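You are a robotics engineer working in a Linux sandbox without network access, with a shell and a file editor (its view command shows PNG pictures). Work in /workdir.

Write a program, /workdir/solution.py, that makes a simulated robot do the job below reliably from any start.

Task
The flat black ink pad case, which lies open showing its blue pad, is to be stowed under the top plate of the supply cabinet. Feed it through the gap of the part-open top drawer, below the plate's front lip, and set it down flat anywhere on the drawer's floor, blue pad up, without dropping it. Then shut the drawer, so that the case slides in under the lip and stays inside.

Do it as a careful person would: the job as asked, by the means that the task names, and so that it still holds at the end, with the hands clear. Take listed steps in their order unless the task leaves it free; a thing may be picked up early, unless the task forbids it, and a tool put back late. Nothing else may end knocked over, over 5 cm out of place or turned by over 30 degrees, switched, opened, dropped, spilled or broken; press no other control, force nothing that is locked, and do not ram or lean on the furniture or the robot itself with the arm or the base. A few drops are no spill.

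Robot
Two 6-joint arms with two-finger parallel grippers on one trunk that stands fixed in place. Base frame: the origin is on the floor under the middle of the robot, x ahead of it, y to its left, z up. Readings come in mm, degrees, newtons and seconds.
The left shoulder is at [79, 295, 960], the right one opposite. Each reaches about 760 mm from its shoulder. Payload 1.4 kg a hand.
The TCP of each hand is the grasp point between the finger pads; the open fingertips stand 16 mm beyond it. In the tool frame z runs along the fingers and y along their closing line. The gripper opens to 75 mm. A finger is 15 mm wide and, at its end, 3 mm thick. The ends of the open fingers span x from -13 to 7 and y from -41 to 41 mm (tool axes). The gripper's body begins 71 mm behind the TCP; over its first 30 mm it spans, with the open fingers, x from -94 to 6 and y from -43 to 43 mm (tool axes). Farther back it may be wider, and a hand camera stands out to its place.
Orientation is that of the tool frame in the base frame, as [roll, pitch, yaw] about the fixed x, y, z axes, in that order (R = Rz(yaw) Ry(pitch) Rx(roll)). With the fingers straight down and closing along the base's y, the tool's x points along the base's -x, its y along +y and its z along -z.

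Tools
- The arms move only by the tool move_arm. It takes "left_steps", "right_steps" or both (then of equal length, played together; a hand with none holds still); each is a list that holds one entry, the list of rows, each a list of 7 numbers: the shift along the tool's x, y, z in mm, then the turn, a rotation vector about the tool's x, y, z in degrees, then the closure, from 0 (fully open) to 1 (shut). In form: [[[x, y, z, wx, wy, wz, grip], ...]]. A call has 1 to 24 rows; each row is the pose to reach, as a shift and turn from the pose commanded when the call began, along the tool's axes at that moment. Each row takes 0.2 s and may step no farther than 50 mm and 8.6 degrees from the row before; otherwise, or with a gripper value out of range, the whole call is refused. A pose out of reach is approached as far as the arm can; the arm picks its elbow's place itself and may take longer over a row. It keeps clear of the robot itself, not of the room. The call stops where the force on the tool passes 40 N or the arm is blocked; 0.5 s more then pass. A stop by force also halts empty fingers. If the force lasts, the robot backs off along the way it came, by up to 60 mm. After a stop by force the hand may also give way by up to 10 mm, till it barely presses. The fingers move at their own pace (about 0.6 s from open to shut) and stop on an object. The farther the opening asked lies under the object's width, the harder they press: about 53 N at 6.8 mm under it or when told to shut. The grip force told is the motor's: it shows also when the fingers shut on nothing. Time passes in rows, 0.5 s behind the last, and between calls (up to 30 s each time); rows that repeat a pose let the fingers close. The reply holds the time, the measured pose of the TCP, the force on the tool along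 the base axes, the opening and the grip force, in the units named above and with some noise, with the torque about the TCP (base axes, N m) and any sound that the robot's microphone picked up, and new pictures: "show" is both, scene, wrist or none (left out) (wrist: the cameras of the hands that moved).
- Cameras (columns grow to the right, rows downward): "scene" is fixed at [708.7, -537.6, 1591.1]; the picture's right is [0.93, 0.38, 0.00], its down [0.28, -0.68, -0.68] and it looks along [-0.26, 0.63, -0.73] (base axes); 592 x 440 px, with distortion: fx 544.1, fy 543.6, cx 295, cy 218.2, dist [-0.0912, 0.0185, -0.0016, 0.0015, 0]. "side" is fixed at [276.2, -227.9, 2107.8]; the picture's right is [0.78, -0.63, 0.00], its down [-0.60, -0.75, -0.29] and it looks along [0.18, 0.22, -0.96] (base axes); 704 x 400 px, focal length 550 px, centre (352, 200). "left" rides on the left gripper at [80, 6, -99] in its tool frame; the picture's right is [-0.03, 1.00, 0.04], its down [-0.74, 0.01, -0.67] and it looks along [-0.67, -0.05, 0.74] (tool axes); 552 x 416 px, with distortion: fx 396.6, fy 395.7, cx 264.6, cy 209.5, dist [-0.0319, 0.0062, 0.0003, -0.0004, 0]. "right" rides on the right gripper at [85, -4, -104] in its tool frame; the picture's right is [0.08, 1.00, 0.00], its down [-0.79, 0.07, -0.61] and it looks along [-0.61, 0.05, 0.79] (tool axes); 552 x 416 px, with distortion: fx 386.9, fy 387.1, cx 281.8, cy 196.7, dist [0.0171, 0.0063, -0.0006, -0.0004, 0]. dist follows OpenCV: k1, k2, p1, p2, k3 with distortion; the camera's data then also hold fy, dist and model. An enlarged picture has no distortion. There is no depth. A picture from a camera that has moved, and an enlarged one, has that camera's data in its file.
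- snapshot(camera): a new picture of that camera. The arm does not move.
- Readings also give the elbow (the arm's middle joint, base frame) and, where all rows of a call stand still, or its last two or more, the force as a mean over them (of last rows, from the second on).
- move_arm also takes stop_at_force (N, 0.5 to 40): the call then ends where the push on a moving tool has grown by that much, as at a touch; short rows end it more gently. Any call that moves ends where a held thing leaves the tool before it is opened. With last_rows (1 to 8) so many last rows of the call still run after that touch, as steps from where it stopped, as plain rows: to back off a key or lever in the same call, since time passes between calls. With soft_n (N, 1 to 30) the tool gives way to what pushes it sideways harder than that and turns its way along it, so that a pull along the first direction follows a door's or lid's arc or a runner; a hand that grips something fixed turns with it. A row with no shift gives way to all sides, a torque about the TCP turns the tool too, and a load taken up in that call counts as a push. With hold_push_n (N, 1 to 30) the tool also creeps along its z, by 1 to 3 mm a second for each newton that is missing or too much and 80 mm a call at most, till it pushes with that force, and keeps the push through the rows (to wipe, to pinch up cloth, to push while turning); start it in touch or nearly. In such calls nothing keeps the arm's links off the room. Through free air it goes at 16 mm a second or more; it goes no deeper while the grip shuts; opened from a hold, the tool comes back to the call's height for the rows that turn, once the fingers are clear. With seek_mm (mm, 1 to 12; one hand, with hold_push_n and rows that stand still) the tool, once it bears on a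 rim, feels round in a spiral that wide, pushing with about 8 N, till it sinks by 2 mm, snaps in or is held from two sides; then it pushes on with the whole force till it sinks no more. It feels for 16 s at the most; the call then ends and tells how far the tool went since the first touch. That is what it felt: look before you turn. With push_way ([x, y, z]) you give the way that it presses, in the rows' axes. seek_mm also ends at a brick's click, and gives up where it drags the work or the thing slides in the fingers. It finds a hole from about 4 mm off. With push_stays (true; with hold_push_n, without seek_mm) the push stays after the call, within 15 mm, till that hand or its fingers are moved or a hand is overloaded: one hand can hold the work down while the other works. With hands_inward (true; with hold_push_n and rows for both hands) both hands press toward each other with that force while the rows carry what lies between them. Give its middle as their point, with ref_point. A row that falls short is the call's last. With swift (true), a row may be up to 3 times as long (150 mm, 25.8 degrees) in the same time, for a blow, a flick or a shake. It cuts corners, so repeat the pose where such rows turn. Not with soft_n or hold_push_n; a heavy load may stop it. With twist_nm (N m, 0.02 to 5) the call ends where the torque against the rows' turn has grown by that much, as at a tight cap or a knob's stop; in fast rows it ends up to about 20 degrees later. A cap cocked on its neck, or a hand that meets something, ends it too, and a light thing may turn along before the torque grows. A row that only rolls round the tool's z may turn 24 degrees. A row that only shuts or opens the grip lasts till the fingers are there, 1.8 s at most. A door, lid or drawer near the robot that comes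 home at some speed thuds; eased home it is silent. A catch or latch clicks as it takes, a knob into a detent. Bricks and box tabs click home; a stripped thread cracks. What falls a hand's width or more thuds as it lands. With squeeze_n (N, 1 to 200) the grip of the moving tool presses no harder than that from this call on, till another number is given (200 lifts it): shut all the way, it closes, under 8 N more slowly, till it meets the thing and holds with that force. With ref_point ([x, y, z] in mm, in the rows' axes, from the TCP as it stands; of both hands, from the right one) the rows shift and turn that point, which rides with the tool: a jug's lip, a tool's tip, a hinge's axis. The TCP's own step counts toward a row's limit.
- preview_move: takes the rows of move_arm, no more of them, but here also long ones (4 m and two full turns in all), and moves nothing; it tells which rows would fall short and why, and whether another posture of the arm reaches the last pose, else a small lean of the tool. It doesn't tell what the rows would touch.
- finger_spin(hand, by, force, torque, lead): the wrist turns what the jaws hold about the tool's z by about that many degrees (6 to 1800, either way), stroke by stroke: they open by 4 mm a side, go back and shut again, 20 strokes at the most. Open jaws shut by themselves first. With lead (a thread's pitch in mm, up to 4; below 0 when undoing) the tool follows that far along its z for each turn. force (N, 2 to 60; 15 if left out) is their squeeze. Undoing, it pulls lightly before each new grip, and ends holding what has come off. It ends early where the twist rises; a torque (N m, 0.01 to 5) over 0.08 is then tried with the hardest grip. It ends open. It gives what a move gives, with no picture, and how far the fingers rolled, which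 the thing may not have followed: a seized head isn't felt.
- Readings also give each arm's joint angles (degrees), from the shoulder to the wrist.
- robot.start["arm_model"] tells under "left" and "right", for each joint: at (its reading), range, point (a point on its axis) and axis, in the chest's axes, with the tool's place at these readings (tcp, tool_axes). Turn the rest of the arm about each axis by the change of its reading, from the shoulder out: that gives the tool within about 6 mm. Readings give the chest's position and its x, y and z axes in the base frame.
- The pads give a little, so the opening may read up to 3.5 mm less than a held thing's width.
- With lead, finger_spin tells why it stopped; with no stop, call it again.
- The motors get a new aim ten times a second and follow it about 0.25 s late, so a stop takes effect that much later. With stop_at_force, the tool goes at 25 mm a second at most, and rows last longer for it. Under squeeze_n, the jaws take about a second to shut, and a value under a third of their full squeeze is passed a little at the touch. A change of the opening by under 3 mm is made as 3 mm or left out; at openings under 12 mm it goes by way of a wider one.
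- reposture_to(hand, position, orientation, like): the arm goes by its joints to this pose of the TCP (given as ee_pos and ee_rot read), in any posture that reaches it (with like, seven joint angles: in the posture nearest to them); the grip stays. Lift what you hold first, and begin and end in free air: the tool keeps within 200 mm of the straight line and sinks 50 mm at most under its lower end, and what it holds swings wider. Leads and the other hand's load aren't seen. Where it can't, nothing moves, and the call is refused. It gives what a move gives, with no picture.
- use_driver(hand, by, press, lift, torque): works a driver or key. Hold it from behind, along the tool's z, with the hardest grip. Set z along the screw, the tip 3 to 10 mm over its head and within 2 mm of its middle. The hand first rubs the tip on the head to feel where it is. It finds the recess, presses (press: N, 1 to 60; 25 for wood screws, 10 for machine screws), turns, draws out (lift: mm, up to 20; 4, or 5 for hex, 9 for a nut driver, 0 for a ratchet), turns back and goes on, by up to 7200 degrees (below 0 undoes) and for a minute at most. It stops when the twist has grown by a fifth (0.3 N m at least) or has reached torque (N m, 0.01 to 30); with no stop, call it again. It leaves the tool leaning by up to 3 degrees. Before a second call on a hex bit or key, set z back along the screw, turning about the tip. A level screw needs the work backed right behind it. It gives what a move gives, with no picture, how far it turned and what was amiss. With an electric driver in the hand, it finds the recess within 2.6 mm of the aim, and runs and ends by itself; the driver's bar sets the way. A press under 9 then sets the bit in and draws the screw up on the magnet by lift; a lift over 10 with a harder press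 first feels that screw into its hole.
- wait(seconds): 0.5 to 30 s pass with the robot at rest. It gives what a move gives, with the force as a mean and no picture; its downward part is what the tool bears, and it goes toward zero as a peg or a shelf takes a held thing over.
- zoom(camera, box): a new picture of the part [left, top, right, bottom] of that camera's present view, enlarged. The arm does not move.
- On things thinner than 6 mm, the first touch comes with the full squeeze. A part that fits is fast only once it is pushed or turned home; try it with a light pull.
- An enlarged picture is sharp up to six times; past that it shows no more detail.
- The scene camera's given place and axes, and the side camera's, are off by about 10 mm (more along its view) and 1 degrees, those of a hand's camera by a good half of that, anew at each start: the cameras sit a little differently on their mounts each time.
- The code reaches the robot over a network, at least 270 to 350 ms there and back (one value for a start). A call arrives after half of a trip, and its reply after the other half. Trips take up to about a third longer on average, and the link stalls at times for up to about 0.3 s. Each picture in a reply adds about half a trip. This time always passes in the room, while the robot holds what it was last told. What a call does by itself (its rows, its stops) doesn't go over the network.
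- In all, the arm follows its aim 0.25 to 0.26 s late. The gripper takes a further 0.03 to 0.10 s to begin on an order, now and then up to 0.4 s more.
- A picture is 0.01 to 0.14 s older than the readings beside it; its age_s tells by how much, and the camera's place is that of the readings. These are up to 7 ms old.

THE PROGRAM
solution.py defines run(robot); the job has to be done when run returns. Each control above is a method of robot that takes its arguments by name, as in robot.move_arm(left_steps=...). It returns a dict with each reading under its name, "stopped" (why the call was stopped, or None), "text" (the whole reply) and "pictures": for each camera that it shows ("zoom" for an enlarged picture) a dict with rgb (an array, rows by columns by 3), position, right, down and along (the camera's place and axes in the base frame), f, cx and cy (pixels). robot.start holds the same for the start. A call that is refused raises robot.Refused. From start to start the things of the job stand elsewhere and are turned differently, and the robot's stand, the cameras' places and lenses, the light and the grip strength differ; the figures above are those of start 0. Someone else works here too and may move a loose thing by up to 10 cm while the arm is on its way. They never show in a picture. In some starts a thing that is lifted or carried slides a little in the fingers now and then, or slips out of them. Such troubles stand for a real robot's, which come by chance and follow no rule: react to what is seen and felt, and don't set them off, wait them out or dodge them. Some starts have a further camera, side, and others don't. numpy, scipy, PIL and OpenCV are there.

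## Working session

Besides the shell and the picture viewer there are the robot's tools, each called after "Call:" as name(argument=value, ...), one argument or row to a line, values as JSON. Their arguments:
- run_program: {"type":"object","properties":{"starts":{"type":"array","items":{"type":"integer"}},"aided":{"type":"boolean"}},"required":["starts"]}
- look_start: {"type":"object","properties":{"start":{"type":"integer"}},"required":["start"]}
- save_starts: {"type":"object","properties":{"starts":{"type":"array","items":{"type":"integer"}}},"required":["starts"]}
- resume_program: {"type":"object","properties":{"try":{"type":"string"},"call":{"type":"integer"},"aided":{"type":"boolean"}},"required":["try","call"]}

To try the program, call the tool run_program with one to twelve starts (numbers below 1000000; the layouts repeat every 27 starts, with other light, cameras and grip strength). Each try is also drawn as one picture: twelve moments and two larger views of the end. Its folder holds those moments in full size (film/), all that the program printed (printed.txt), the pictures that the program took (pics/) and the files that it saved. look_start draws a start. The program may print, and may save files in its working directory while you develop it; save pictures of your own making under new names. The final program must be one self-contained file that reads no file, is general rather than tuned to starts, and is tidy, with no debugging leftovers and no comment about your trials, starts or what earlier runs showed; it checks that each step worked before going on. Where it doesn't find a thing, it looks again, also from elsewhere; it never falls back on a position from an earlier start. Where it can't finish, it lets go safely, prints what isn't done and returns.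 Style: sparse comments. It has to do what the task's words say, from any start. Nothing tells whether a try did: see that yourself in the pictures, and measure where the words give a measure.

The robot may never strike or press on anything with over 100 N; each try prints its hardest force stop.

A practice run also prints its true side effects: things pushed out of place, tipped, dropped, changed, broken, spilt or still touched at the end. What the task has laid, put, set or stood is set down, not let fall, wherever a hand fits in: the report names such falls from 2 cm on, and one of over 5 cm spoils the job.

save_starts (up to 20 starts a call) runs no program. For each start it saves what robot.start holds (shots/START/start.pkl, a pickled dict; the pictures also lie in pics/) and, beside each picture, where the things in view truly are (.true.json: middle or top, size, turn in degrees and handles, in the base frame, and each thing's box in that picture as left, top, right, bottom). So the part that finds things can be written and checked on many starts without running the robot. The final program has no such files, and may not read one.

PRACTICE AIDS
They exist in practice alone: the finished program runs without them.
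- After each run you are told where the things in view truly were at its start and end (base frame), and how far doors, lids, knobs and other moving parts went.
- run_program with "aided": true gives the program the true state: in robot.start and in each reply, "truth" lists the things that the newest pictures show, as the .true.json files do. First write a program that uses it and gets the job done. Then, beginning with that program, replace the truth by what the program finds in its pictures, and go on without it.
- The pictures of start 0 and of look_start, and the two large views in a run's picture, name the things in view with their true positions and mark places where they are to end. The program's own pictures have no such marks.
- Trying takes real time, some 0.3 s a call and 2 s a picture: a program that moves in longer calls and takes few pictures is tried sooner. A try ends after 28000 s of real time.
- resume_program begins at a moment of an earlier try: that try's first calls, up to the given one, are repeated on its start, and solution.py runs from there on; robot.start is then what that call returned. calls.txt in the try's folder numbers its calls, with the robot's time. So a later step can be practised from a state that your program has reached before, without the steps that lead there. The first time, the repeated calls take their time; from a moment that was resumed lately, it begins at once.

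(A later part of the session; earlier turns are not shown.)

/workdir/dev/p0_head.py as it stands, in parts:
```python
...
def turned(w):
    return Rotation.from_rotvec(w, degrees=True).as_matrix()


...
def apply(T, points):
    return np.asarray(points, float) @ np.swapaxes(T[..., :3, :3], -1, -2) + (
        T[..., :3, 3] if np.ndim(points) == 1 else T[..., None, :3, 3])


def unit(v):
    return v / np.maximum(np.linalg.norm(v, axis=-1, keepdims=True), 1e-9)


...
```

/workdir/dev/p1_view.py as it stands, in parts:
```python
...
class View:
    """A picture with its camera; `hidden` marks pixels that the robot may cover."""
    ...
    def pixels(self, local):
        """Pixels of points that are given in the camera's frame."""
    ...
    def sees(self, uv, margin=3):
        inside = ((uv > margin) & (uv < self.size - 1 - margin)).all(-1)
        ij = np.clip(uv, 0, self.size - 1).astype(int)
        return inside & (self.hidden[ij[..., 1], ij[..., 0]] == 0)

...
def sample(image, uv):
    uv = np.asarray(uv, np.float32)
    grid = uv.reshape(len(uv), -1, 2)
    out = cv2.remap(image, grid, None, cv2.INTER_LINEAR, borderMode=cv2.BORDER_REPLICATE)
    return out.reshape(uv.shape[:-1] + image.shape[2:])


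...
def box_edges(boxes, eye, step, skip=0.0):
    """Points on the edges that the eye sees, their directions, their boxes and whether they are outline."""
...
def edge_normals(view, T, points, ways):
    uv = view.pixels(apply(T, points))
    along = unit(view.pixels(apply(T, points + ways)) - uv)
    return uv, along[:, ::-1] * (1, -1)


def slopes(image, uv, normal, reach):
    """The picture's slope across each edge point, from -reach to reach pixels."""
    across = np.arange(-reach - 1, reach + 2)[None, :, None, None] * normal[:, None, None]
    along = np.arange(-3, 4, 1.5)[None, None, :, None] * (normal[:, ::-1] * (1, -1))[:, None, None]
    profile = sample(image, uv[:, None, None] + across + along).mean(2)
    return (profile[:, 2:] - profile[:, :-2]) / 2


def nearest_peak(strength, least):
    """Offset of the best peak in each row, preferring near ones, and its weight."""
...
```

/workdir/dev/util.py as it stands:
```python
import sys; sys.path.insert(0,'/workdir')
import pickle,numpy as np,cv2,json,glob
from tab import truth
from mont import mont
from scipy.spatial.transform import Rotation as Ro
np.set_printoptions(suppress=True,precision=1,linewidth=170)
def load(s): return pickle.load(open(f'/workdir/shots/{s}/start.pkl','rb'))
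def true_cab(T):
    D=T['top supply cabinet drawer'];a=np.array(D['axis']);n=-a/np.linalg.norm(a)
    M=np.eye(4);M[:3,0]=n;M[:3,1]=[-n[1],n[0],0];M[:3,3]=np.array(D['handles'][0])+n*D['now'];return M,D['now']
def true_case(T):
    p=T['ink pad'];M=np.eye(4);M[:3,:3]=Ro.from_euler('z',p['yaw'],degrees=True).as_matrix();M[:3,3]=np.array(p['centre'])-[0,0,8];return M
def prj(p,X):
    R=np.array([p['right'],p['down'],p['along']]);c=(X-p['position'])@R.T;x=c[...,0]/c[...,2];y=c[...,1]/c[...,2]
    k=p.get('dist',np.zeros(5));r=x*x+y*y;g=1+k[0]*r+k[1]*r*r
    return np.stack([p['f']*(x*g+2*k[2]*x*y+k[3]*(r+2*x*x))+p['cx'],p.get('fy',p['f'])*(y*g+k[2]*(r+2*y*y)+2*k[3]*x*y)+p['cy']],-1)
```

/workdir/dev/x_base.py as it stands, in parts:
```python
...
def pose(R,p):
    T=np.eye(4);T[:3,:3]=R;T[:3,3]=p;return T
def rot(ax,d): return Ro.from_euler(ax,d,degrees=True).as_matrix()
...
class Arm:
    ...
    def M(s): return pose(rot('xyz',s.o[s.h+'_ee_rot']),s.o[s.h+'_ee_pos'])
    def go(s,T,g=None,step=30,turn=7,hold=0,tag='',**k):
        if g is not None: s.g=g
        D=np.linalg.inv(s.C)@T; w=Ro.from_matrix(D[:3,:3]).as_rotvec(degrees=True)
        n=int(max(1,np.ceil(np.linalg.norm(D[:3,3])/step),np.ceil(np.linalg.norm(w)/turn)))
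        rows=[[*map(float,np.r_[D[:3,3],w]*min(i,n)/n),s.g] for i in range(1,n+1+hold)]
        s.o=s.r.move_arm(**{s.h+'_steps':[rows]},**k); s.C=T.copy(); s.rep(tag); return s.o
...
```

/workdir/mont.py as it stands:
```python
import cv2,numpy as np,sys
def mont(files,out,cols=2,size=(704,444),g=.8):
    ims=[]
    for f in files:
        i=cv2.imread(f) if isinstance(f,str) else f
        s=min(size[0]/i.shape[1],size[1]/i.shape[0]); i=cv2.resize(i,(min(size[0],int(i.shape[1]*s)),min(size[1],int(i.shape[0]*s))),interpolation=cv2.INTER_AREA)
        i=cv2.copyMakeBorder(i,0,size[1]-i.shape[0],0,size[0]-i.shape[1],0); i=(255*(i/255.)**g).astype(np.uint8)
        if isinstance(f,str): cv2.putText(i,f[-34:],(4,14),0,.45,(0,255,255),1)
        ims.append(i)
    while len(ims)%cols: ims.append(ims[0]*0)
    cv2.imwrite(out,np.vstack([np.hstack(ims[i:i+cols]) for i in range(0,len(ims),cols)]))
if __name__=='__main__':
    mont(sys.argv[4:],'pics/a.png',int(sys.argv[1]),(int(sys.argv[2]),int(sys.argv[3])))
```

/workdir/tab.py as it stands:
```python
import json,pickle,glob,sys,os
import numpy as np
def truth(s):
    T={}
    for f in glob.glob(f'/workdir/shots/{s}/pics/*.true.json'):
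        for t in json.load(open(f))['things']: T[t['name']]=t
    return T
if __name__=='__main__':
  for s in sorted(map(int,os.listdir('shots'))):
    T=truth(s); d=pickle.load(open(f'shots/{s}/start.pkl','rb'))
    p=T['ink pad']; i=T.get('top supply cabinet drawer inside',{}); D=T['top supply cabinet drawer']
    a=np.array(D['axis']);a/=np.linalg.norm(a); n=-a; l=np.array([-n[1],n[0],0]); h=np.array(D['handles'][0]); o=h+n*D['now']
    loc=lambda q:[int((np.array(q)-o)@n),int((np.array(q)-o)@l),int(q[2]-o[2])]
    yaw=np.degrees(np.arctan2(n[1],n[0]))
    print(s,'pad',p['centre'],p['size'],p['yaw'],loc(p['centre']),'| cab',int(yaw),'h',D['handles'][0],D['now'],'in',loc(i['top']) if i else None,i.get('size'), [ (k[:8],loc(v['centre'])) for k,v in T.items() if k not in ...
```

Call:
run_program(
  starts=[3,5],
  aided=true,
)

```text
start 3: the program ran to its end; ended at 48 s after 16 calls; force stops 0; side effects: none; picture: runs/011_start3/film.png
truly, at the start (base frame, mm): ink pad middle [481.0, 175.0, 914.0], turned 86.0 degrees; top supply cabinet drawer inside top [628.0, 14.0, 768.0], turned -47.0 degrees; top supply cabinet drawer middle [580.0, -31.0, 787.0], slid to 198.8 (shut 0.0, open 475.0); roll of clear tape middle [502.0, 122.0, 780.0], turned 83.0 degrees
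truly, at the end (base frame, mm): ink pad middle [483.0, 183.0, 914.0], turned 85.0 degrees; top supply cabinet drawer inside top [628.0, 14.0, 768.0], turned -47.0 degrees; top supply cabinet drawer middle [580.0, -31.0, 787.0], slid to 198.8 (shut 0.0, open 475.0); roll of clear tape middle [502.0, 122.0, 780.0], turned 83.0 degrees; rubber stamp middle [694.0, 179.0, 945.0], turned 43.0 degrees; pen middle [672.0, 55.0, 773.0], turned 121.0 degrees; second supply cabinet drawer middle [726.0, 104.0, 643.0], slid to 0.0 (shut 0.0, open 475.0)
truly, parts that move: top supply cabinet drawer slides from 0 (shut) to 475 (open) mm: 198.8 at the start, 198.8 to 198.8 on the way, 198.8 at the end; second supply cabinet drawer slides from 0 (shut) to 475 (open) mm: 0 at the start, 0 to 0 on the way, 0 at the end
hover t 4.7 pos [ 454.1  123.6 1011.5] err [-1.2  1.9  0.1] [ 0.   0.3 -0.5] F [0.2, 0.9, -0.4] w 75.0 0.0 None
hover t 6.8 pos [459.9 120.8 975.5] err [ 0.4 -0.6  3.1] [-0.1 -0.7 -0.3] F [-5.3, 2.1, -2.2] w 75.0 0.1 None
hover t 8.4 pos [459.5 120.3 954.6] err [ 0.  -1.1  2.2] [-0.  -0.3 -0.2] F [1.9, -1.1, 1.8] w 38.0 0.1 None
touch t 11.5 pos [458.5 121.1 933.7] err [-1.  -0.3 36.3] [ 0.1 -0.1 -0.3] F [1.9, -1.5, 0.2] w 38.0 0.1 stopped in row 7 (left hand): the force on the tool changed by as much as was asked; the commanded pose now lies on the row's line, as far along as the tool got
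222.9]
left joints allow a turn about the tool's z of: [140.0, -100.0]
chest position: [-0.0, 0.0, 960.1]
chest axes: [[1.0, 0.0, 0.0], [0.0, 1.0, 0.0], [0.0, 0.0, 1.0]]
stopped in row 7 (left hand): the force on the tool changed by as much as was asked; the commanded pose now lies on the row's line, as far along as the tool got
still t 12.8 pos [458.5 121.1 933.7] err [0. 0. 0.] [0. 0. 0.] F [0.9, -0.7, 1.0] w 38.0 0.0 None
shut t 15.0 pos [459.  121.2 934.4] err [0.5 0.1 0.7] [-0.1 -0.1 -0. ] F [0.9, -0.8, 0.3] w 2.2 58.7 None
{'name': 'ink pad', 'centre': [484.0, 183.0, 915.0], 'size': [110.0, 144.0, 16.0], 'yaw': 85.0, 'tilt': 1, 'foot_top_z': [906.0, 924.0]}
lift t 17.4 pos [457.2 121.9 961.1] err [-1.3  0.8 -2.6] [ 0.1  0.1 -0.1] F [-3.8, 1.2, -3.0] w 2.0 58.5 None
{'name': 'ink pad', 'centre': [482.0, 183.0, 942.0], 'size': [110.0, 144.0, 16.0], 'yaw': 85.0, 'tilt': 2, 'foot_top_z': [932.0, 952.0]}
wait t 40.3 pos [457.2 121.9 961.1] err [-1.3  0.8 -2.6] [ 0.1  0.1 -0.1] F [-4.5, 2.1, -1.8] w 2.0 59.0 None
{'name': 'ink pad', 'centre': [482.0, 183.0, 942.0], 'size': [110.0, 144.0, 16.0], 'yaw': 85.0, 'tilt': 2, 'foot_top_z': [932.0, 953.0]}
down t 43.6 pos [457.5 120.8 936.9] err [-1.  -0.3  1.2] [0.  0.2 0.1] F [1.3, -0.8, 2.1] w 2.0 59.2 None
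{'name': 'ink pad', 'centre': [483.0, 183.0, 918.0], 'size': [110.0, 144.0, 16.0], 'yaw': 85.0, 'tilt': 2, 'foot_top_z': [907.0, 929.0]}
 t 45.9 pos [457.6 121.  936.9] err [-0.9 -0.1  1.2] [0.  0.2 0.1] F [0.2, 0.6, 1.8] w 23.0 0.0 None
 t 47.2 pos [458.7 120.7 975.7] err [ 0.2 -0.4  0. ] [-0.1 -0.2  0.1] F [-8.9, 4.6, -3.8] w 23.0 0.0 None
{'name': 'ink pad', 'centre': [483.0, 183.0, 914.0], 'size': [110.0, 144.0, 16.0], 'yaw': 85.0, 'tilt': 0, 'foot_top_z': [906.0, 922.0]}

start 5: the program ran to its end; ended at 47 s after 16 calls; force stops 0; side effects: none; picture: runs/011_start5/film.png
truly, at the start (base frame, mm): ink pad middle [476.0, 168.0, 902.0], turned -93.0 degrees; top supply cabinet drawer inside top [632.0, -20.0, 756.0], turned -49.0 degrees; top supply cabinet drawer middle [582.0, -63.0, 775.0], slid to 194.8 (shut 0.0, open 475.0); roll of clear tape middle [510.0, 92.0, 768.0], turned 81.0 degrees
truly, at the end (base frame, mm): ink pad middle [478.0, 171.0, 902.0], turned -93.0 degrees; top supply cabinet drawer inside top [632.0, -20.0, 756.0], turned -49.0 degrees; top supply cabinet drawer middle [582.0, -63.0, 775.0], slid to 194.8 (shut 0.0, open 475.0); roll of clear tape middle [510.0, 92.0, 768.0], turned 81.0 degrees; rubber stamp middle [700.0, 140.0, 933.0], turned 41.0 degrees; pen middle [678.0, 19.0, 761.0], turned 119.0 degrees; second supply cabinet drawer middle [730.0, 64.0, 631.0], slid to 0.0 (shut 0.0, open 475.0)
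truly, parts that move: top supply cabinet drawer slides from 0 (shut) to 475 (open) mm: 194.8 at the start, 194.8 to 194.8 on the way, 194.8 at the end; second supply cabinet drawer slides from 0 (shut) to 475 (open) mm: 0 at the start, 0 to 0 on the way, 0 at the end
hover t 4.7 pos [480.6 116.4 999.2] err [-2.6  3.9 -0.2] [ 0.   0.2 -0.1] F [-3.6, 3.9, -1.7] w 75.0 0.0 None
hover t 6.7 pos [486.2 112.9 961.9] err [-1.2  0.6  1.5] [ 0.1 -0.7 -0.4] F [-6.6, 2.6, -1.9] w 75.0 0.1 None
hover t 8.3 pos [486.7 112.5 942.6] err [-0.7  0.2  2.2] [ 0.2 -0.3 -0.3] F [1.7, -0.7, 1.8] w 38.1 0.0 None
touch t 11.5 pos [484.4 112.4 921.1] err [-3.   0.1 35.7] [ 0.3 -0.1 -0.3] F [-4.0, 2.4, -0.6] w 38.1 0.1 stopped in row 8 (left hand): the force on the tool changed by as much as was asked; the commanded pose now lies on the row's line, as far along as the tool got
1221.9]
left joints allow a turn about the tool's z of: [140.0, -100.0]
chest position: [0.1, 0.2, 959.8]
chest axes: [[1.0, 0.0, 0.0], [0.0, 1.0, 0.0], [0.0, 0.0, 1.0]]
stopped in row 8 (left hand): the force on the tool changed by as much as was asked; the commanded pose now lies on the row's line, as far along as the tool got
still t 12.8 pos [484.6 112.8 921.1] err [0.2 0.4 0. ] [0. 0. 0.] F [-2.9, 1.3, -0.6] w 38.1 0.0 None
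shut t 14.8 pos [484.4 112.5 921.5] err [0.  0.1 0.4] [-0.1  0.1  0.3] F [-5.3, 2.3, 0.1] w 1.9 56.6 None
{'name': 'ink pad', 'centre': [476.0, 171.0, 902.0], 'size': [110.0, 144.0, 16.0], 'yaw': -93.0, 'tilt': 0, 'foot_top_z': [894.0, 910.0]}
lift t 17.4 pos [487.2 112.1 949.3] err [ 2.8 -0.3 -1.8] [-0.2 -0.1  0.2] F [-5.4, 2.5, -3.2] w 1.9 57.5 None
{'name': 'ink pad', 'centre': [479.0, 171.0, 929.0], 'size': [110.0, 144.0, 16.0], 'yaw': -93.0, 'tilt': 0, 'foot_top_z': [921.0, 938.0]}
wait t 40.1 pos [487.2 112.1 949.4] err [ 2.8 -0.3 -1.7] [-0.2 -0.1  0.2] F [-5.2, 1.8, -2.4] w 1.9 57.0 None
{'name': 'ink pad', 'centre': [479.0, 171.0, 928.0], 'size': [110.0, 144.0, 16.0], 'yaw': -93.0, 'tilt': 2, 'foot_top_z': [917.0, 938.0]}
down t 43.3 pos [486.4 111.8 922.9] err [ 2.  -0.6 -0.2] [-0.1  0.2  0.2] F [0.8, -0.7, 1.4] w 1.9 56.5 None
{'name': 'ink pad', 'centre': [478.0, 171.0, 902.0], 'size': [110.0, 144.0, 16.0], 'yaw': -93.0, 'tilt': 1, 'foot_top_z': [894.0, 911.0]}
 t 45.5 pos [486.  112.2 922.5] err [ 1.6 -0.2 -0.6] [-0.1  0.3  0.2] F [1.2, -1.1, 0.9] w 22.9 0.1 None
 t 46.7 pos [486.5 112.3 961.7] err [ 2.1 -0.1 -1.4] [-0.3 -0.1  0.1] F [-10.4, 5.1, -4.5] w 22.9 0.1 None
{'name': 'ink pad', 'centre': [478.0, 171.0, 902.0], 'size': [110.0, 144.0, 16.0], 'yaw': -93.0, 'tilt': 0, 'foot_top_z': [894.0, 910.0]}
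```

```bash
cd /workdir; d=runs/011_start3/pics; ls $d | grep png | tr '\n' ' '; python3 - <<'E'
import pickle,sys
from mont import mont
o=pickle.load(open('runs/011_start3/z.pkl','rb'))
print([(k,list(z['pictures'])) for k,_,z in o])
g=lambda i:(o[i][2]['pictures'].get('zoom') or o[i][2]['pictures']['left'])['rgb'][...,::-1].copy()
mont([g(i) for i in (2,3,5,6,8,9)],'pics/a.png',3,(552,416))
E
```

```text
000_left.png 000_right.png 000_scene.png 000_side.png 001_zoom.png 002_zoom.png 003_left.png 004_left.png 006_left.png 007_zoom.png 008_left.png 011_left.png 011_scene.png 012_left.png 012_scene.png 013_zoom.png 016_left.png 016_scene.png 017_left.png 017_scene.png 019_left.png 019_scene.png [('scene', ['zoom']), ('side', ['zoom']), ('w', ['left']), ('w', ['left']), ('w', ['left']), ('wz', ['zoom']), ('w', ['left']), ('w', ['scene', 'left']), ('w', ['scene', 'left']), ('scene', ['zoom']), ('w', ['scene', 'left'])]
```

View /workdir/pics/a.png

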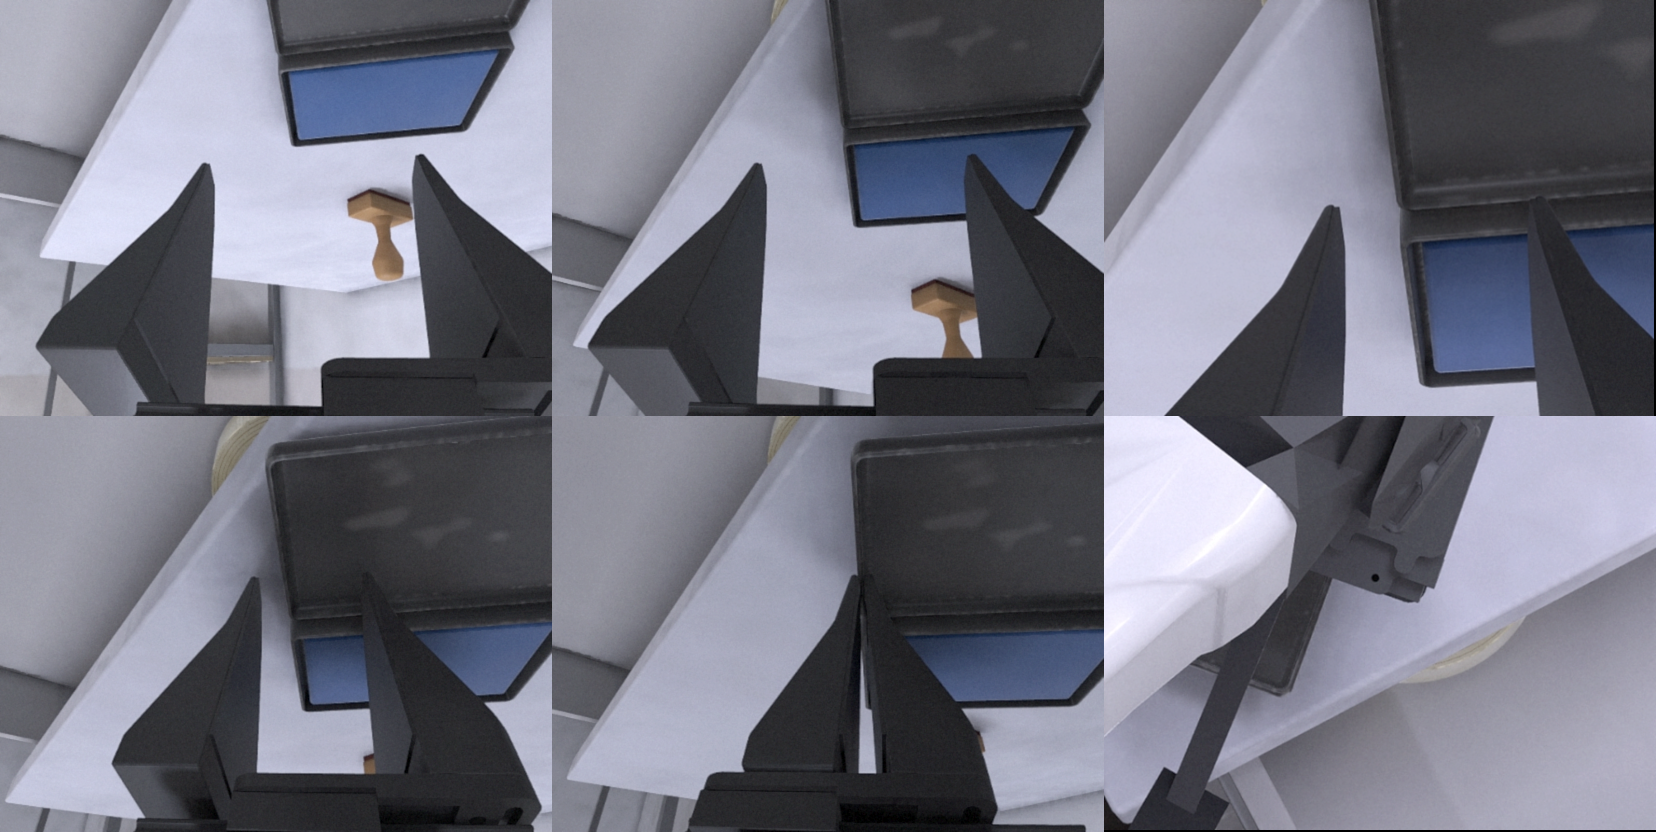

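```bash
cd /workdir; cat dev/x_base.py - > solution.py <<'E'
def run(robot):
    out=[]
    a=Arm(robot,'left');a.rep=lambda t='':None
    def pad(o):
        t=[t for t in o['truth'] if t['name']=='ink pad']; return t[0] if t else None
    def sh(o):
        t=pad(o);return t and (t['centre'],t['yaw'],t['tilt'],t['foot_top_z'])
    def tool(pt,yaw,lean,roll,up=0):
        R=rot('z',yaw)@rot('x',roll)@rot('y',180-lean);return pose(R,pt-R@[4,0,16]+[0,0,up])
    o=robot.start
    for wall,lean,roll,s in (('side',5,0,20),('side',42,0,14),('side',30,8,14),('side',30,-8,14),('side',20,0,50),('far',10,0,0)):
        t=pad(o);K=pose(rot('z',t['yaw']),np.array(t['centre'])-[0,0,8])
        az=np.degrees(np.arctan2(K[1,3]-300,K[0,3]-60))
        yaw=t['yaw']-(90 if wall=='side' else 0);sg=-1
        if abs((yaw-az+180)%360-180)>90: yaw+=180;sg=1
        pt=(K@([55*sg,s,0,1] if wall=='side' else [s,71,0,1]))[:3]
        o=a.go(tool(pt,yaw,lean,roll,35),g=.5,show='wrist',hold=2);out.append(o)
        o=a.go(tool(pt,yaw,lean,roll,-25),stop_at_force=8,show='wrist',step=5);out.append(o)
        a.C[2,3]=a.M()[2,3]
        print(wall,lean,roll,s,'touch z',round((a.M()@[4,0,16,1])[2]-pt[2],1),o['stopped'] is not None,'reach' in o['text'],sh(o))
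        o=a.go(a.C,g=1,hold=4)
        T=a.C.copy();T[2,3]+=20
        o=a.go(T,step=5,show='wrist');out.append(o);print('   ',o['left_width'],sh(o))
        robot.wait(seconds=20)
        o=a.go(T,show='wrist');print('   ',o['left_width'],sh(o))
        T[2,3]-=20
        o=a.go(T,step=3)
        o=a.go(T,g=.7,hold=3)
        T[2,3]+=50
        o=a.go(T,show='wrist',g=0);out.append(o)
    pickle.dump(out,open('z.pkl','wb'))
E
```

```text
(no output)
```

Call:
run_program(
  starts=[30,32],
  aided=true,
)

```text
start 30: the program ran to its end; ended at 220 s after 54 calls; force stops 0; side effects: none; picture: runs/012_start30/film.png
truly, at the start (base frame, mm): ink pad middle [481.0, 175.0, 907.0], turned 86.0 degrees; top supply cabinet drawer middle [602.0, -10.0, 780.0], slid to 168.4 (shut 0.0, open 475.0); roll of clear tape middle [524.0, 143.0, 773.0], turned 83.0 degrees
truly, at the end (base frame, mm): ink pad middle [587.0, 169.0, 907.0], turned 87.0 degrees; top supply cabinet drawer middle [602.0, -10.0, 780.0], slid to 168.4 (shut 0.0, open 475.0); rubber stamp middle [703.0, 178.0, 938.0], turned 51.0 degrees; roll of clear tape middle [524.0, 143.0, 773.0], turned 83.0 degrees; second supply cabinet drawer middle [726.0, 104.0, 636.0], slid to 0.0 (shut 0.0, open 475.0)
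truly, parts that move: top supply cabinet drawer slides from 0 (shut) to 475 (open) mm: 168.4 at the start, 168.4 to 168.4 on the way, 168.4 at the end; second supply cabinet drawer slides from 0 (shut) to 475 (open) mm: 0 at the start, 0 to 0 on the way, 0 at the end; third supply cabinet drawer slides from 0 (shut) to 475 (open) mm: 0 at the start, 0 to 0 on the way, 0 at the end
side 5 0 20 touch z 35.0 True False ([530.0, 209.0, 907.0], 86.0, 0, [899.0, 915.0])
    0.0 ([530.0, 209.0, 907.0], 86.0, 0, [899.0, 915.0])
    0.0 ([530.0, 209.0, 907.0], 86.0, 0, [899.0, 915.0])
side 42 0 14 touch z 29.9 True False ([572.0, 213.0, 907.0], 90.0, 0, [899.0, 915.0])
    1.9 ([570.0, 199.0, 910.0], 85.0, 2, [899.0, 921.0])
    1.9 ([570.0, 199.0, 910.0], 86.0, 2, [899.0, 921.0])
side 30 8 14 touch z 33.4 True False ([593.0, 190.0, 907.0], 89.0, 0, [899.0, 915.0])
    1.6 ([585.0, 186.0, 908.0], 87.0, 1, [899.0, 918.0])
    1.6 ([585.0, 186.0, 908.0], 87.0, 0, [899.0, 916.0])
side 30 -8 14 touch z 42.2 True False ([589.0, 184.0, 907.0], 87.0, 0, [899.0, 915.0])
    0.0 ([589.0, 179.0, 907.0], 85.0, 0, [899.0, 915.0])
    0.0 ([589.0, 179.0, 907.0], 85.0, 0, [899.0, 915.0])
side 20 0 50 touch z 35.5 True False ([599.0, 175.0, 907.0], 87.0, 0, [899.0, 915.0])
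    0.0 ([599.0, 167.0, 907.0], 87.0, 0, [899.0, 915.0])
    0.0 ([599.0, 167.0, 907.0], 87.0, 0, [899.0, 915.0])
far 10 0 0 touch z 27.0 True False ([599.0, 167.0, 907.0], 87.0, 0, [899.0, 915.0])
    1.9 ([584.0, 170.0, 908.0], 87.0, 1, [899.0, 918.0])
    1.9 ([584.0, 170.0, 908.0], 87.0, 1, [899.0, 918.0])

start 32: the program ran to its end; ended at 223 s after 54 calls; force stops 0; side effects: none; picture: runs/012_start32/film.png
truly, at the start (base frame, mm): ink pad middle [476.0, 168.0, 903.0], turned -93.0 degrees; top supply cabinet drawer inside top [657.0, 1.0, 757.0], turned -49.0 degrees; top supply cabinet drawer middle [606.0, -42.0, 776.0], slid to 162.4 (shut 0.0, open 475.0); roll of clear tape middle [534.0, 113.0, 769.0], turned 81.0 degrees
truly, at the end (base frame, mm): ink pad middle [487.0, 176.0, 903.0], turned -90.0 degrees; top supply cabinet drawer inside top [657.0, 1.0, 757.0], turned -49.0 degrees; top supply cabinet drawer middle [606.0, -42.0, 776.0], slid to 162.4 (shut 0.0, open 475.0); rubber stamp middle [700.0, 140.0, 934.0], turned 41.0 degrees; roll of clear tape middle [534.0, 113.0, 769.0], turned 81.0 degrees; pen middle [702.0, 40.0, 762.0], turned 119.0 degrees; second supply cabinet drawer middle [730.0, 64.0, 632.0], slid to 0.0 (shut 0.0, open 475.0)
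truly, parts that move: top supply cabinet drawer slides from 0 (shut) to 475 (open) mm: 162.4 at the start, 162.4 to 162.4 on the way, 162.4 at the end; second supply cabinet drawer slides from 0 (shut) to 475 (open) mm: 0 at the start, 0 to 0 on the way, 0 at the end
side 5 0 20 touch z 30.3 True False ([476.0, 168.0, 903.0], -93.0, 0, [895.0, 911.0])
    0.0 ([476.0, 168.0, 903.0], -93.0, 0, [895.0, 911.0])
    0.0 ([476.0, 168.0, 903.0], -93.0, 0, [895.0, 911.0])
side 42 0 14 touch z 19.8 True False ([481.0, 166.0, 903.0], -92.0, 0, [895.0, 911.0])
    1.9 ([472.0, 181.0, 907.0], -93.0, 3, [894.0, 919.0])
    1.9 ([472.0, 180.0, 906.0], -93.0, 3, [895.0, 918.0])
side 30 8 14 touch z 16.3 True False ([491.0, 171.0, 903.0], -88.0, 0, [895.0, 911.0])
    1.9 ([480.0, 178.0, 911.0], -90.0, 2, [899.0, 922.0])
    1.9 ([481.0, 179.0, 910.0], -90.0, 2, [899.0, 921.0])
side 30 -8 14 touch z 19.1 True False ([487.0, 176.0, 903.0], -90.0, 0, [895.0, 911.0])
    0.0 ([487.0, 176.0, 903.0], -90.0, 0, [895.0, 911.0])
    0.0 ([487.0, 176.0, 903.0], -90.0, 0, [895.0, 911.0])
side 20 0 50 touch z 25.2 True False ([487.0, 176.0, 903.0], -90.0, 0, [895.0, 911.0])
    0.0 ([487.0, 176.0, 903.0], -90.0, 0, [895.0, 911.0])
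    0.0 ([487.0, 176.0, 903.0], -90.0, 0, [895.0, 911.0])
far 10 0 0 touch z 31.7 True False ([487.0, 176.0, 903.0], -90.0, 0, [895.0, 911.0])
    0.0 ([487.0, 176.0, 903.0], -90.0, 0, [895.0, 911.0])
    0.0 ([487.0, 176.0, 903.0], -90.0, 0, [895.0, 911.0])
```

```bash
cd /workdir/dev; cat > p2_model.py <<'E'
# ---------------------------------------------------------------- shapes

FLOOR = -137.5          # the drawer's floor, under the plate's top
FRONT = 11.0            # the shut drawer's face, behind the plate's edge
CARCASS = np.array([box(0, 585, -307.5, 307.5, -24, 0),
                    box(30, 580, -300, -282, -420, -24), box(30, 580, 282, 300, -420, -24),
                    box(FRONT, 29, -298, 298, -420, -172)])
DRAWER = np.array([box(FRONT, 29, -298, 298, -169, -29.5),
                   box(29, 300, 255.5, 267.5, -146, -60.5), box(29, 300, -267.5, -255.5, -146, -60.5),
                   box(28, 41, -256, 256, -146, -60.5), box(28, 530, -257, 257, -146, FLOOR),
                   box(-32, -20, -102, 102, -107, -95)])
CASE = np.array([box(-50, 50, -67, -7, 2, 14),
                 box(-55, 55, -72, -70, 0, 16), box(-55, 55, -4, -2, 0, 16),
                 box(-55, -53, -72, -2, 0, 16), box(53, 55, -72, -2, 0, 16),
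                 box(-55, 55, 2, 72, 0, 8), box(-54.7, 54.7, -71.7, 71.7, 0.3, 6)])
FINGER_LINES = np.array([[[4, 3, 16], [6, 8, -8]], [[6, 8, -8], [7, 25, -45]], [[4, 0, 16], [4, 3, 16]],
                         [[4, 0, 16], [-8, 0, 16]], [[-8, 0, 16], [-34, 0, -7]]], float)


def carcass_edges(opening):
    def edges(eye):
        solid = np.concatenate([CARCASS, [box(31, 579, -299, 299, -900, -23)], DRAWER - (opening, 0, 0)])
        points, ways, k, _ = box_edges(solid, eye, 9)
        keep = (k < len(CARCASS)) & (points[:, 0] < 560) & (points[:, 2] > -400)
        return points[keep], ways[keep], np.zeros(keep.sum())
    return edges


def drawer_edges(opening):
    def edges(eye):
        solid = np.concatenate([DRAWER, CARCASS + (opening, 0, 0)])
        points, ways, k, _ = box_edges(solid, eye, 9)
        keep = (k < 3) & (points[:, 0] < opening + 25)
        return points[keep], ways[keep], np.zeros(keep.sum())
    return edges


def case_edges(eye):
    """Edges between the black shell and what is brighter, with the side on which that lies."""
    points, ways, k, _ = box_edges(CASE, eye, 3, skip=4)
    points, ways = points[k < len(CASE) - 1], ways[k < len(CASE) - 1]
    side = unit(np.cross(ways, points - eye))

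    def black(through):
        way = (through - eye)[:, None] + 1e-9
        a, b = (CASE[:, 0] - eye) / way, (CASE[:, 1] - eye) / way
        enter, leave = np.minimum(a, b).max(-1), np.maximum(a, b).min(-1)
        return (np.where(enter < leave, enter, np.inf).argmin(1) > 0) * 1.0

    sign = black(points - 0.15 * side) - black(points + 0.15 * side)
    keep = (sign != 0) & (sign == black(points - 1.2 * side) - black(points + 1.2 * side))
    return points[keep], ways[keep], sign[keep]


def finger_edges(width):
    def edges(eye):
        points, ways, signs = [], [], []
        for mirror, line in itertools.product((1, -1), FINGER_LINES):
            a, b = (line + (0, width / 2, 0)) * (1, mirror, 1)
            core = np.array([0, (width / 2 + 3.5) * mirror, -4])
            for t in np.linspace(0.2, 0.8, 5) if norm(b - a) < 5 else np.linspace(0.1, 0.9, 12):
                points.append(a + t * (b - a))
                ways.append(unit(b - a))
                signs.append(np.sign(np.cross(b - a, a - eye) @ (a - core)))
        return np.array(points), np.array(ways), np.array(signs)
    return edges


def small(x):
    return pose(turned(x[3:6]), x[:3])


def align(view, shapes, place, spread, reaches, x=None):
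    """Fits shapes to the picture's edges.

    place(x) gives each shape's pose in the camera's frame, and spread how far x may lie from zero.
    Returns x, its uncertainty and for each shape how many of its edge points matched and were in view.
    """
    spread = np.asarray(spread, float)
    x = np.zeros(len(spread)) if x is None else np.array(x, float)
    prior = np.diag(spread ** -2)
    image = view.root @ np.float32([0.2, 0.3, 0.5])
    for reach in reaches:
        poses = place(x)
        nudged = [place(x + 0.01 * e) for e in np.eye(len(x))]
        Js, offsets, weights = [], [], []
        for k, (shape, T) in enumerate(zip(shapes, poses)):
            points, ways, sign = shape(inv(T)[:3, 3])
            uv, normal = edge_normals(view, T, points, ways)
            keep = view.sees(uv) & (apply(T, points)[:, 2] > 20)
            points, sign, uv, normal = points[keep], sign[keep, None], uv[keep], normal[keep]
            offset = weight = np.zeros(0)
            if keep.any():
                slope = slopes(image, uv, normal, reach)
                offset, weight = nearest_peak(np.where(sign == 0, np.abs(slope), sign * slope / 3), 0.008)
                weight = weight * view.sees(uv + offset[:, None] * normal)
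            Js.append(np.array([((view.pixels(apply(P[k], points)) - uv) * normal).sum(1) / 0.01
                                for P in nudged]).T)
            offsets.append(offset)
            weights.append(weight)
        J, offset, weight = np.vstack(Js), np.concatenate(offsets), np.concatenate(weights)
        step = np.zeros(len(x))
        for scale in np.array([1, 0.6, 0.4, 0.3, 0.3]) * reach:
            w = weight / (1 + ((offset - J @ step) / scale) ** 2) ** 2 / (4 + reach)
            H = J.T @ (J * w[:, None]) + prior
            step = np.linalg.solve(H, J.T @ (w * offset) - prior @ x)
        x = x + step
    counts = [(int(((np.abs(o - j @ step) < 1.5) & (w > 0)).sum()), len(o)) for j, o, w in zip(Js, offsets, weights)]
    return x, np.sqrt(np.diag(inv(H))), counts


E
cat >> util.py <<'E'
def parts(*n):
    fs=sorted(glob.glob('/workdir/dev/p[0-9]_*.py'));return ''.join(open(f).read() for f in fs if not n or int(f.split('/p')[-1][0]) in n)
def overlay(v,shapes,poses,sc=1):
    im=cv2.resize(v.rgb[...,::-1],None,fx=sc,fy=sc);h=cv2.resize(v.hidden,None,fx=sc,fy=sc)>0;im[h]=im[h]*.8+np.array([0,0,50])
    for sh,T,col in zip(shapes,poses,((0,255,0),(0,255,255),(0,0,255),(255,0,255))):
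        p=sh(np.linalg.inv(T)[:3,3])[0];L=p@T[:3,:3].T+T[:3,3];uv=v.pixels(L[L[:,2]>20])
        for q in uv: cv2.circle(im,tuple(((q+.5)*sc).astype(int)),1,col,-1)
    return im
E
cat > cal_fing.py <<'E'
from util import *
exec(parts(0,1,2))
data=[]
for s in range(100):
    d=load(s)
    for h in('left','right'):
        v=View(d['pictures'][h]);M=pose(rot('xyz',d[h+'_ee_rot']),d[h+'_ee_pos']);data.append([v,inv(v.T)@M,d[h+'_width'],np.zeros(6),s])
def coarse(v,T,w):
    p,ways,sg=finger_edges(w)(inv(T)[:3,3]);uv,n=edge_normals(v,T,p,ways);n=n*sg[:,None]
    g=cv2.GaussianBlur(v.log.mean(2),(0,0),1.5)
    S=np.array(list(itertools.product(np.arange(-15,15.1,1.),np.arange(-15,15.1,1.),np.arange(-20,20.1,2.))))
    U=v.pixels(apply(T,p)[None]+S[:,None]);sc=np.clip(sample(g,U+3*n)-sample(g,U-3*n),-.1,.8).mean(1)
    return np.r_[T[:3,:3].T@S[sc.argmax()],0,0,0],sc.max()
import os
if not os.path.exists('co.pkl'): pickle.dump([coarse(*D[:3]) for D in data],open('co.pkl','wb'))
co=pickle.load(open('co.pkl','rb'))
for D,c in zip(data,co):D[3]=c[0]
data=[D for D,c in zip(data,co) if c[1]>.3];print(len(data))
V0=np.array([[4,0,16],[4,3,16],[6,8,-8],[7,25,-45],[-8,0,16],[-34,0,-7]],float);idx=[[1,2],[2,3],[0,1],[0,4],[4,5]];V=V0.copy()
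for it,reach in enumerate([14,12,10,10,8,8,6,6,5,4,4,3,3,3,3,3]):
    A=np.eye(18)/9;B=(V0-V).ravel()/9;rs=[]
    def pts(V,w,eye):
        global FINGER_LINES
        FINGER_LINES=V[idx];return finger_edges(w)(eye)
    dP=[(pts(V+.1*e.reshape(6,3),75,np.zeros(3))[0]-pts(V,75,np.zeros(3))[0]) for e in np.eye(18)]
    for D in data:
        v=D[0];T=D[1]@small(D[3]);p,w,sg=pts(V,D[2],inv(T)[:3,3]);uv,n=edge_normals(v,T,p,w)
        r,wt=nearest_peak(sg[:,None]*slopes(v.root.mean(2),uv,n,reach)/3,.008);wt=wt*v.sees(uv)/(1+(r/(reach/3))**2)**2;rs.append(wt.mean())
        J=np.array([((v.pixels(apply(D[1]@small(D[3]+e*.01),p))-uv)*n).sum(1)/.01 for e in np.eye(6)]).T
        K=np.array([((v.pixels(apply(T,p+q))-uv)*n).sum(1)/.1 for q in dP]).T
        pr=np.diag([1/25]*3+[4.]*3);H=J.T@(J*wt[:,None])+pr;gr=J.T@(wt*r)-pr@D[3];C=J.T@(K*wt[:,None])
        A+=K.T@(K*wt[:,None])-C.T@np.linalg.solve(H,C);B+=K.T@(wt*r)-C.T@np.linalg.solve(H,gr);D[3]=D[3]+np.linalg.solve(H,gr)
    V=V+np.linalg.solve(A,B).reshape(6,3)
print(np.mean(rs),V.round(1).tolist());X=np.array([D[3] for D in data]);print(np.median(X,0),X.std(0))
mont([overlay(D[0],[finger_edges(D[2])],[D[1]@small(D[3])]) for D in data[::len(data)//6][:6]],'/workdir/pics/a.png',3,(552,416))
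E
time python3 cal_fing.py
```

```text
135
0.6892225982582608 [[6.2, -1.9, 12.7], [7.2, 0.4, 11.9], [6.9, 5.1, -13.3], [6.9, 19.4, -47.3], [-4.5, -2.1, 11.9], [-27.0, -1.3, -13.2]]
[ 0.   1.7 -1.3  0.   0.   0. ] [5.1 4.2 6.6 0.3 0.3 0.3]
real	0m45.166s
user	0m39.752s
sys	0m7.255s
```

```bash
cd /workdir/dev; sed -i 's#A=np.eye(18)/9;B=(V0-V).ravel()/9#pw=np.ones(18)/25;pw[[1,13]]=1e4;A=np.diag(pw);B=(V0-V).ravel()*pw#; s#^V0=np.array(.*float);#V0=np.array([[3,0,16],[3,2.6,16],[4,7.5,-9],[5,22.5,-45],[-8,0,16],[-31,0.5,-9]],float);#; s/\[:6\]\]/[:3]]/' cal_fing.py; python3 cal_fing.py
```

```text
135
0.7224045051839375 [[2.4, 0.0, 18.4], [3.4, 2.5, 17.7], [3.2, 7.4, -9.1], [3.3, 22.4, -45.0], [-9.2, -0.0, 18.1], [-31.6, 0.5, -8.1]]
[-0.4  1.7 -0.7  0.   0.   0. ] [5.6 4.6 6.9 0.3 0.3 0.3]
```

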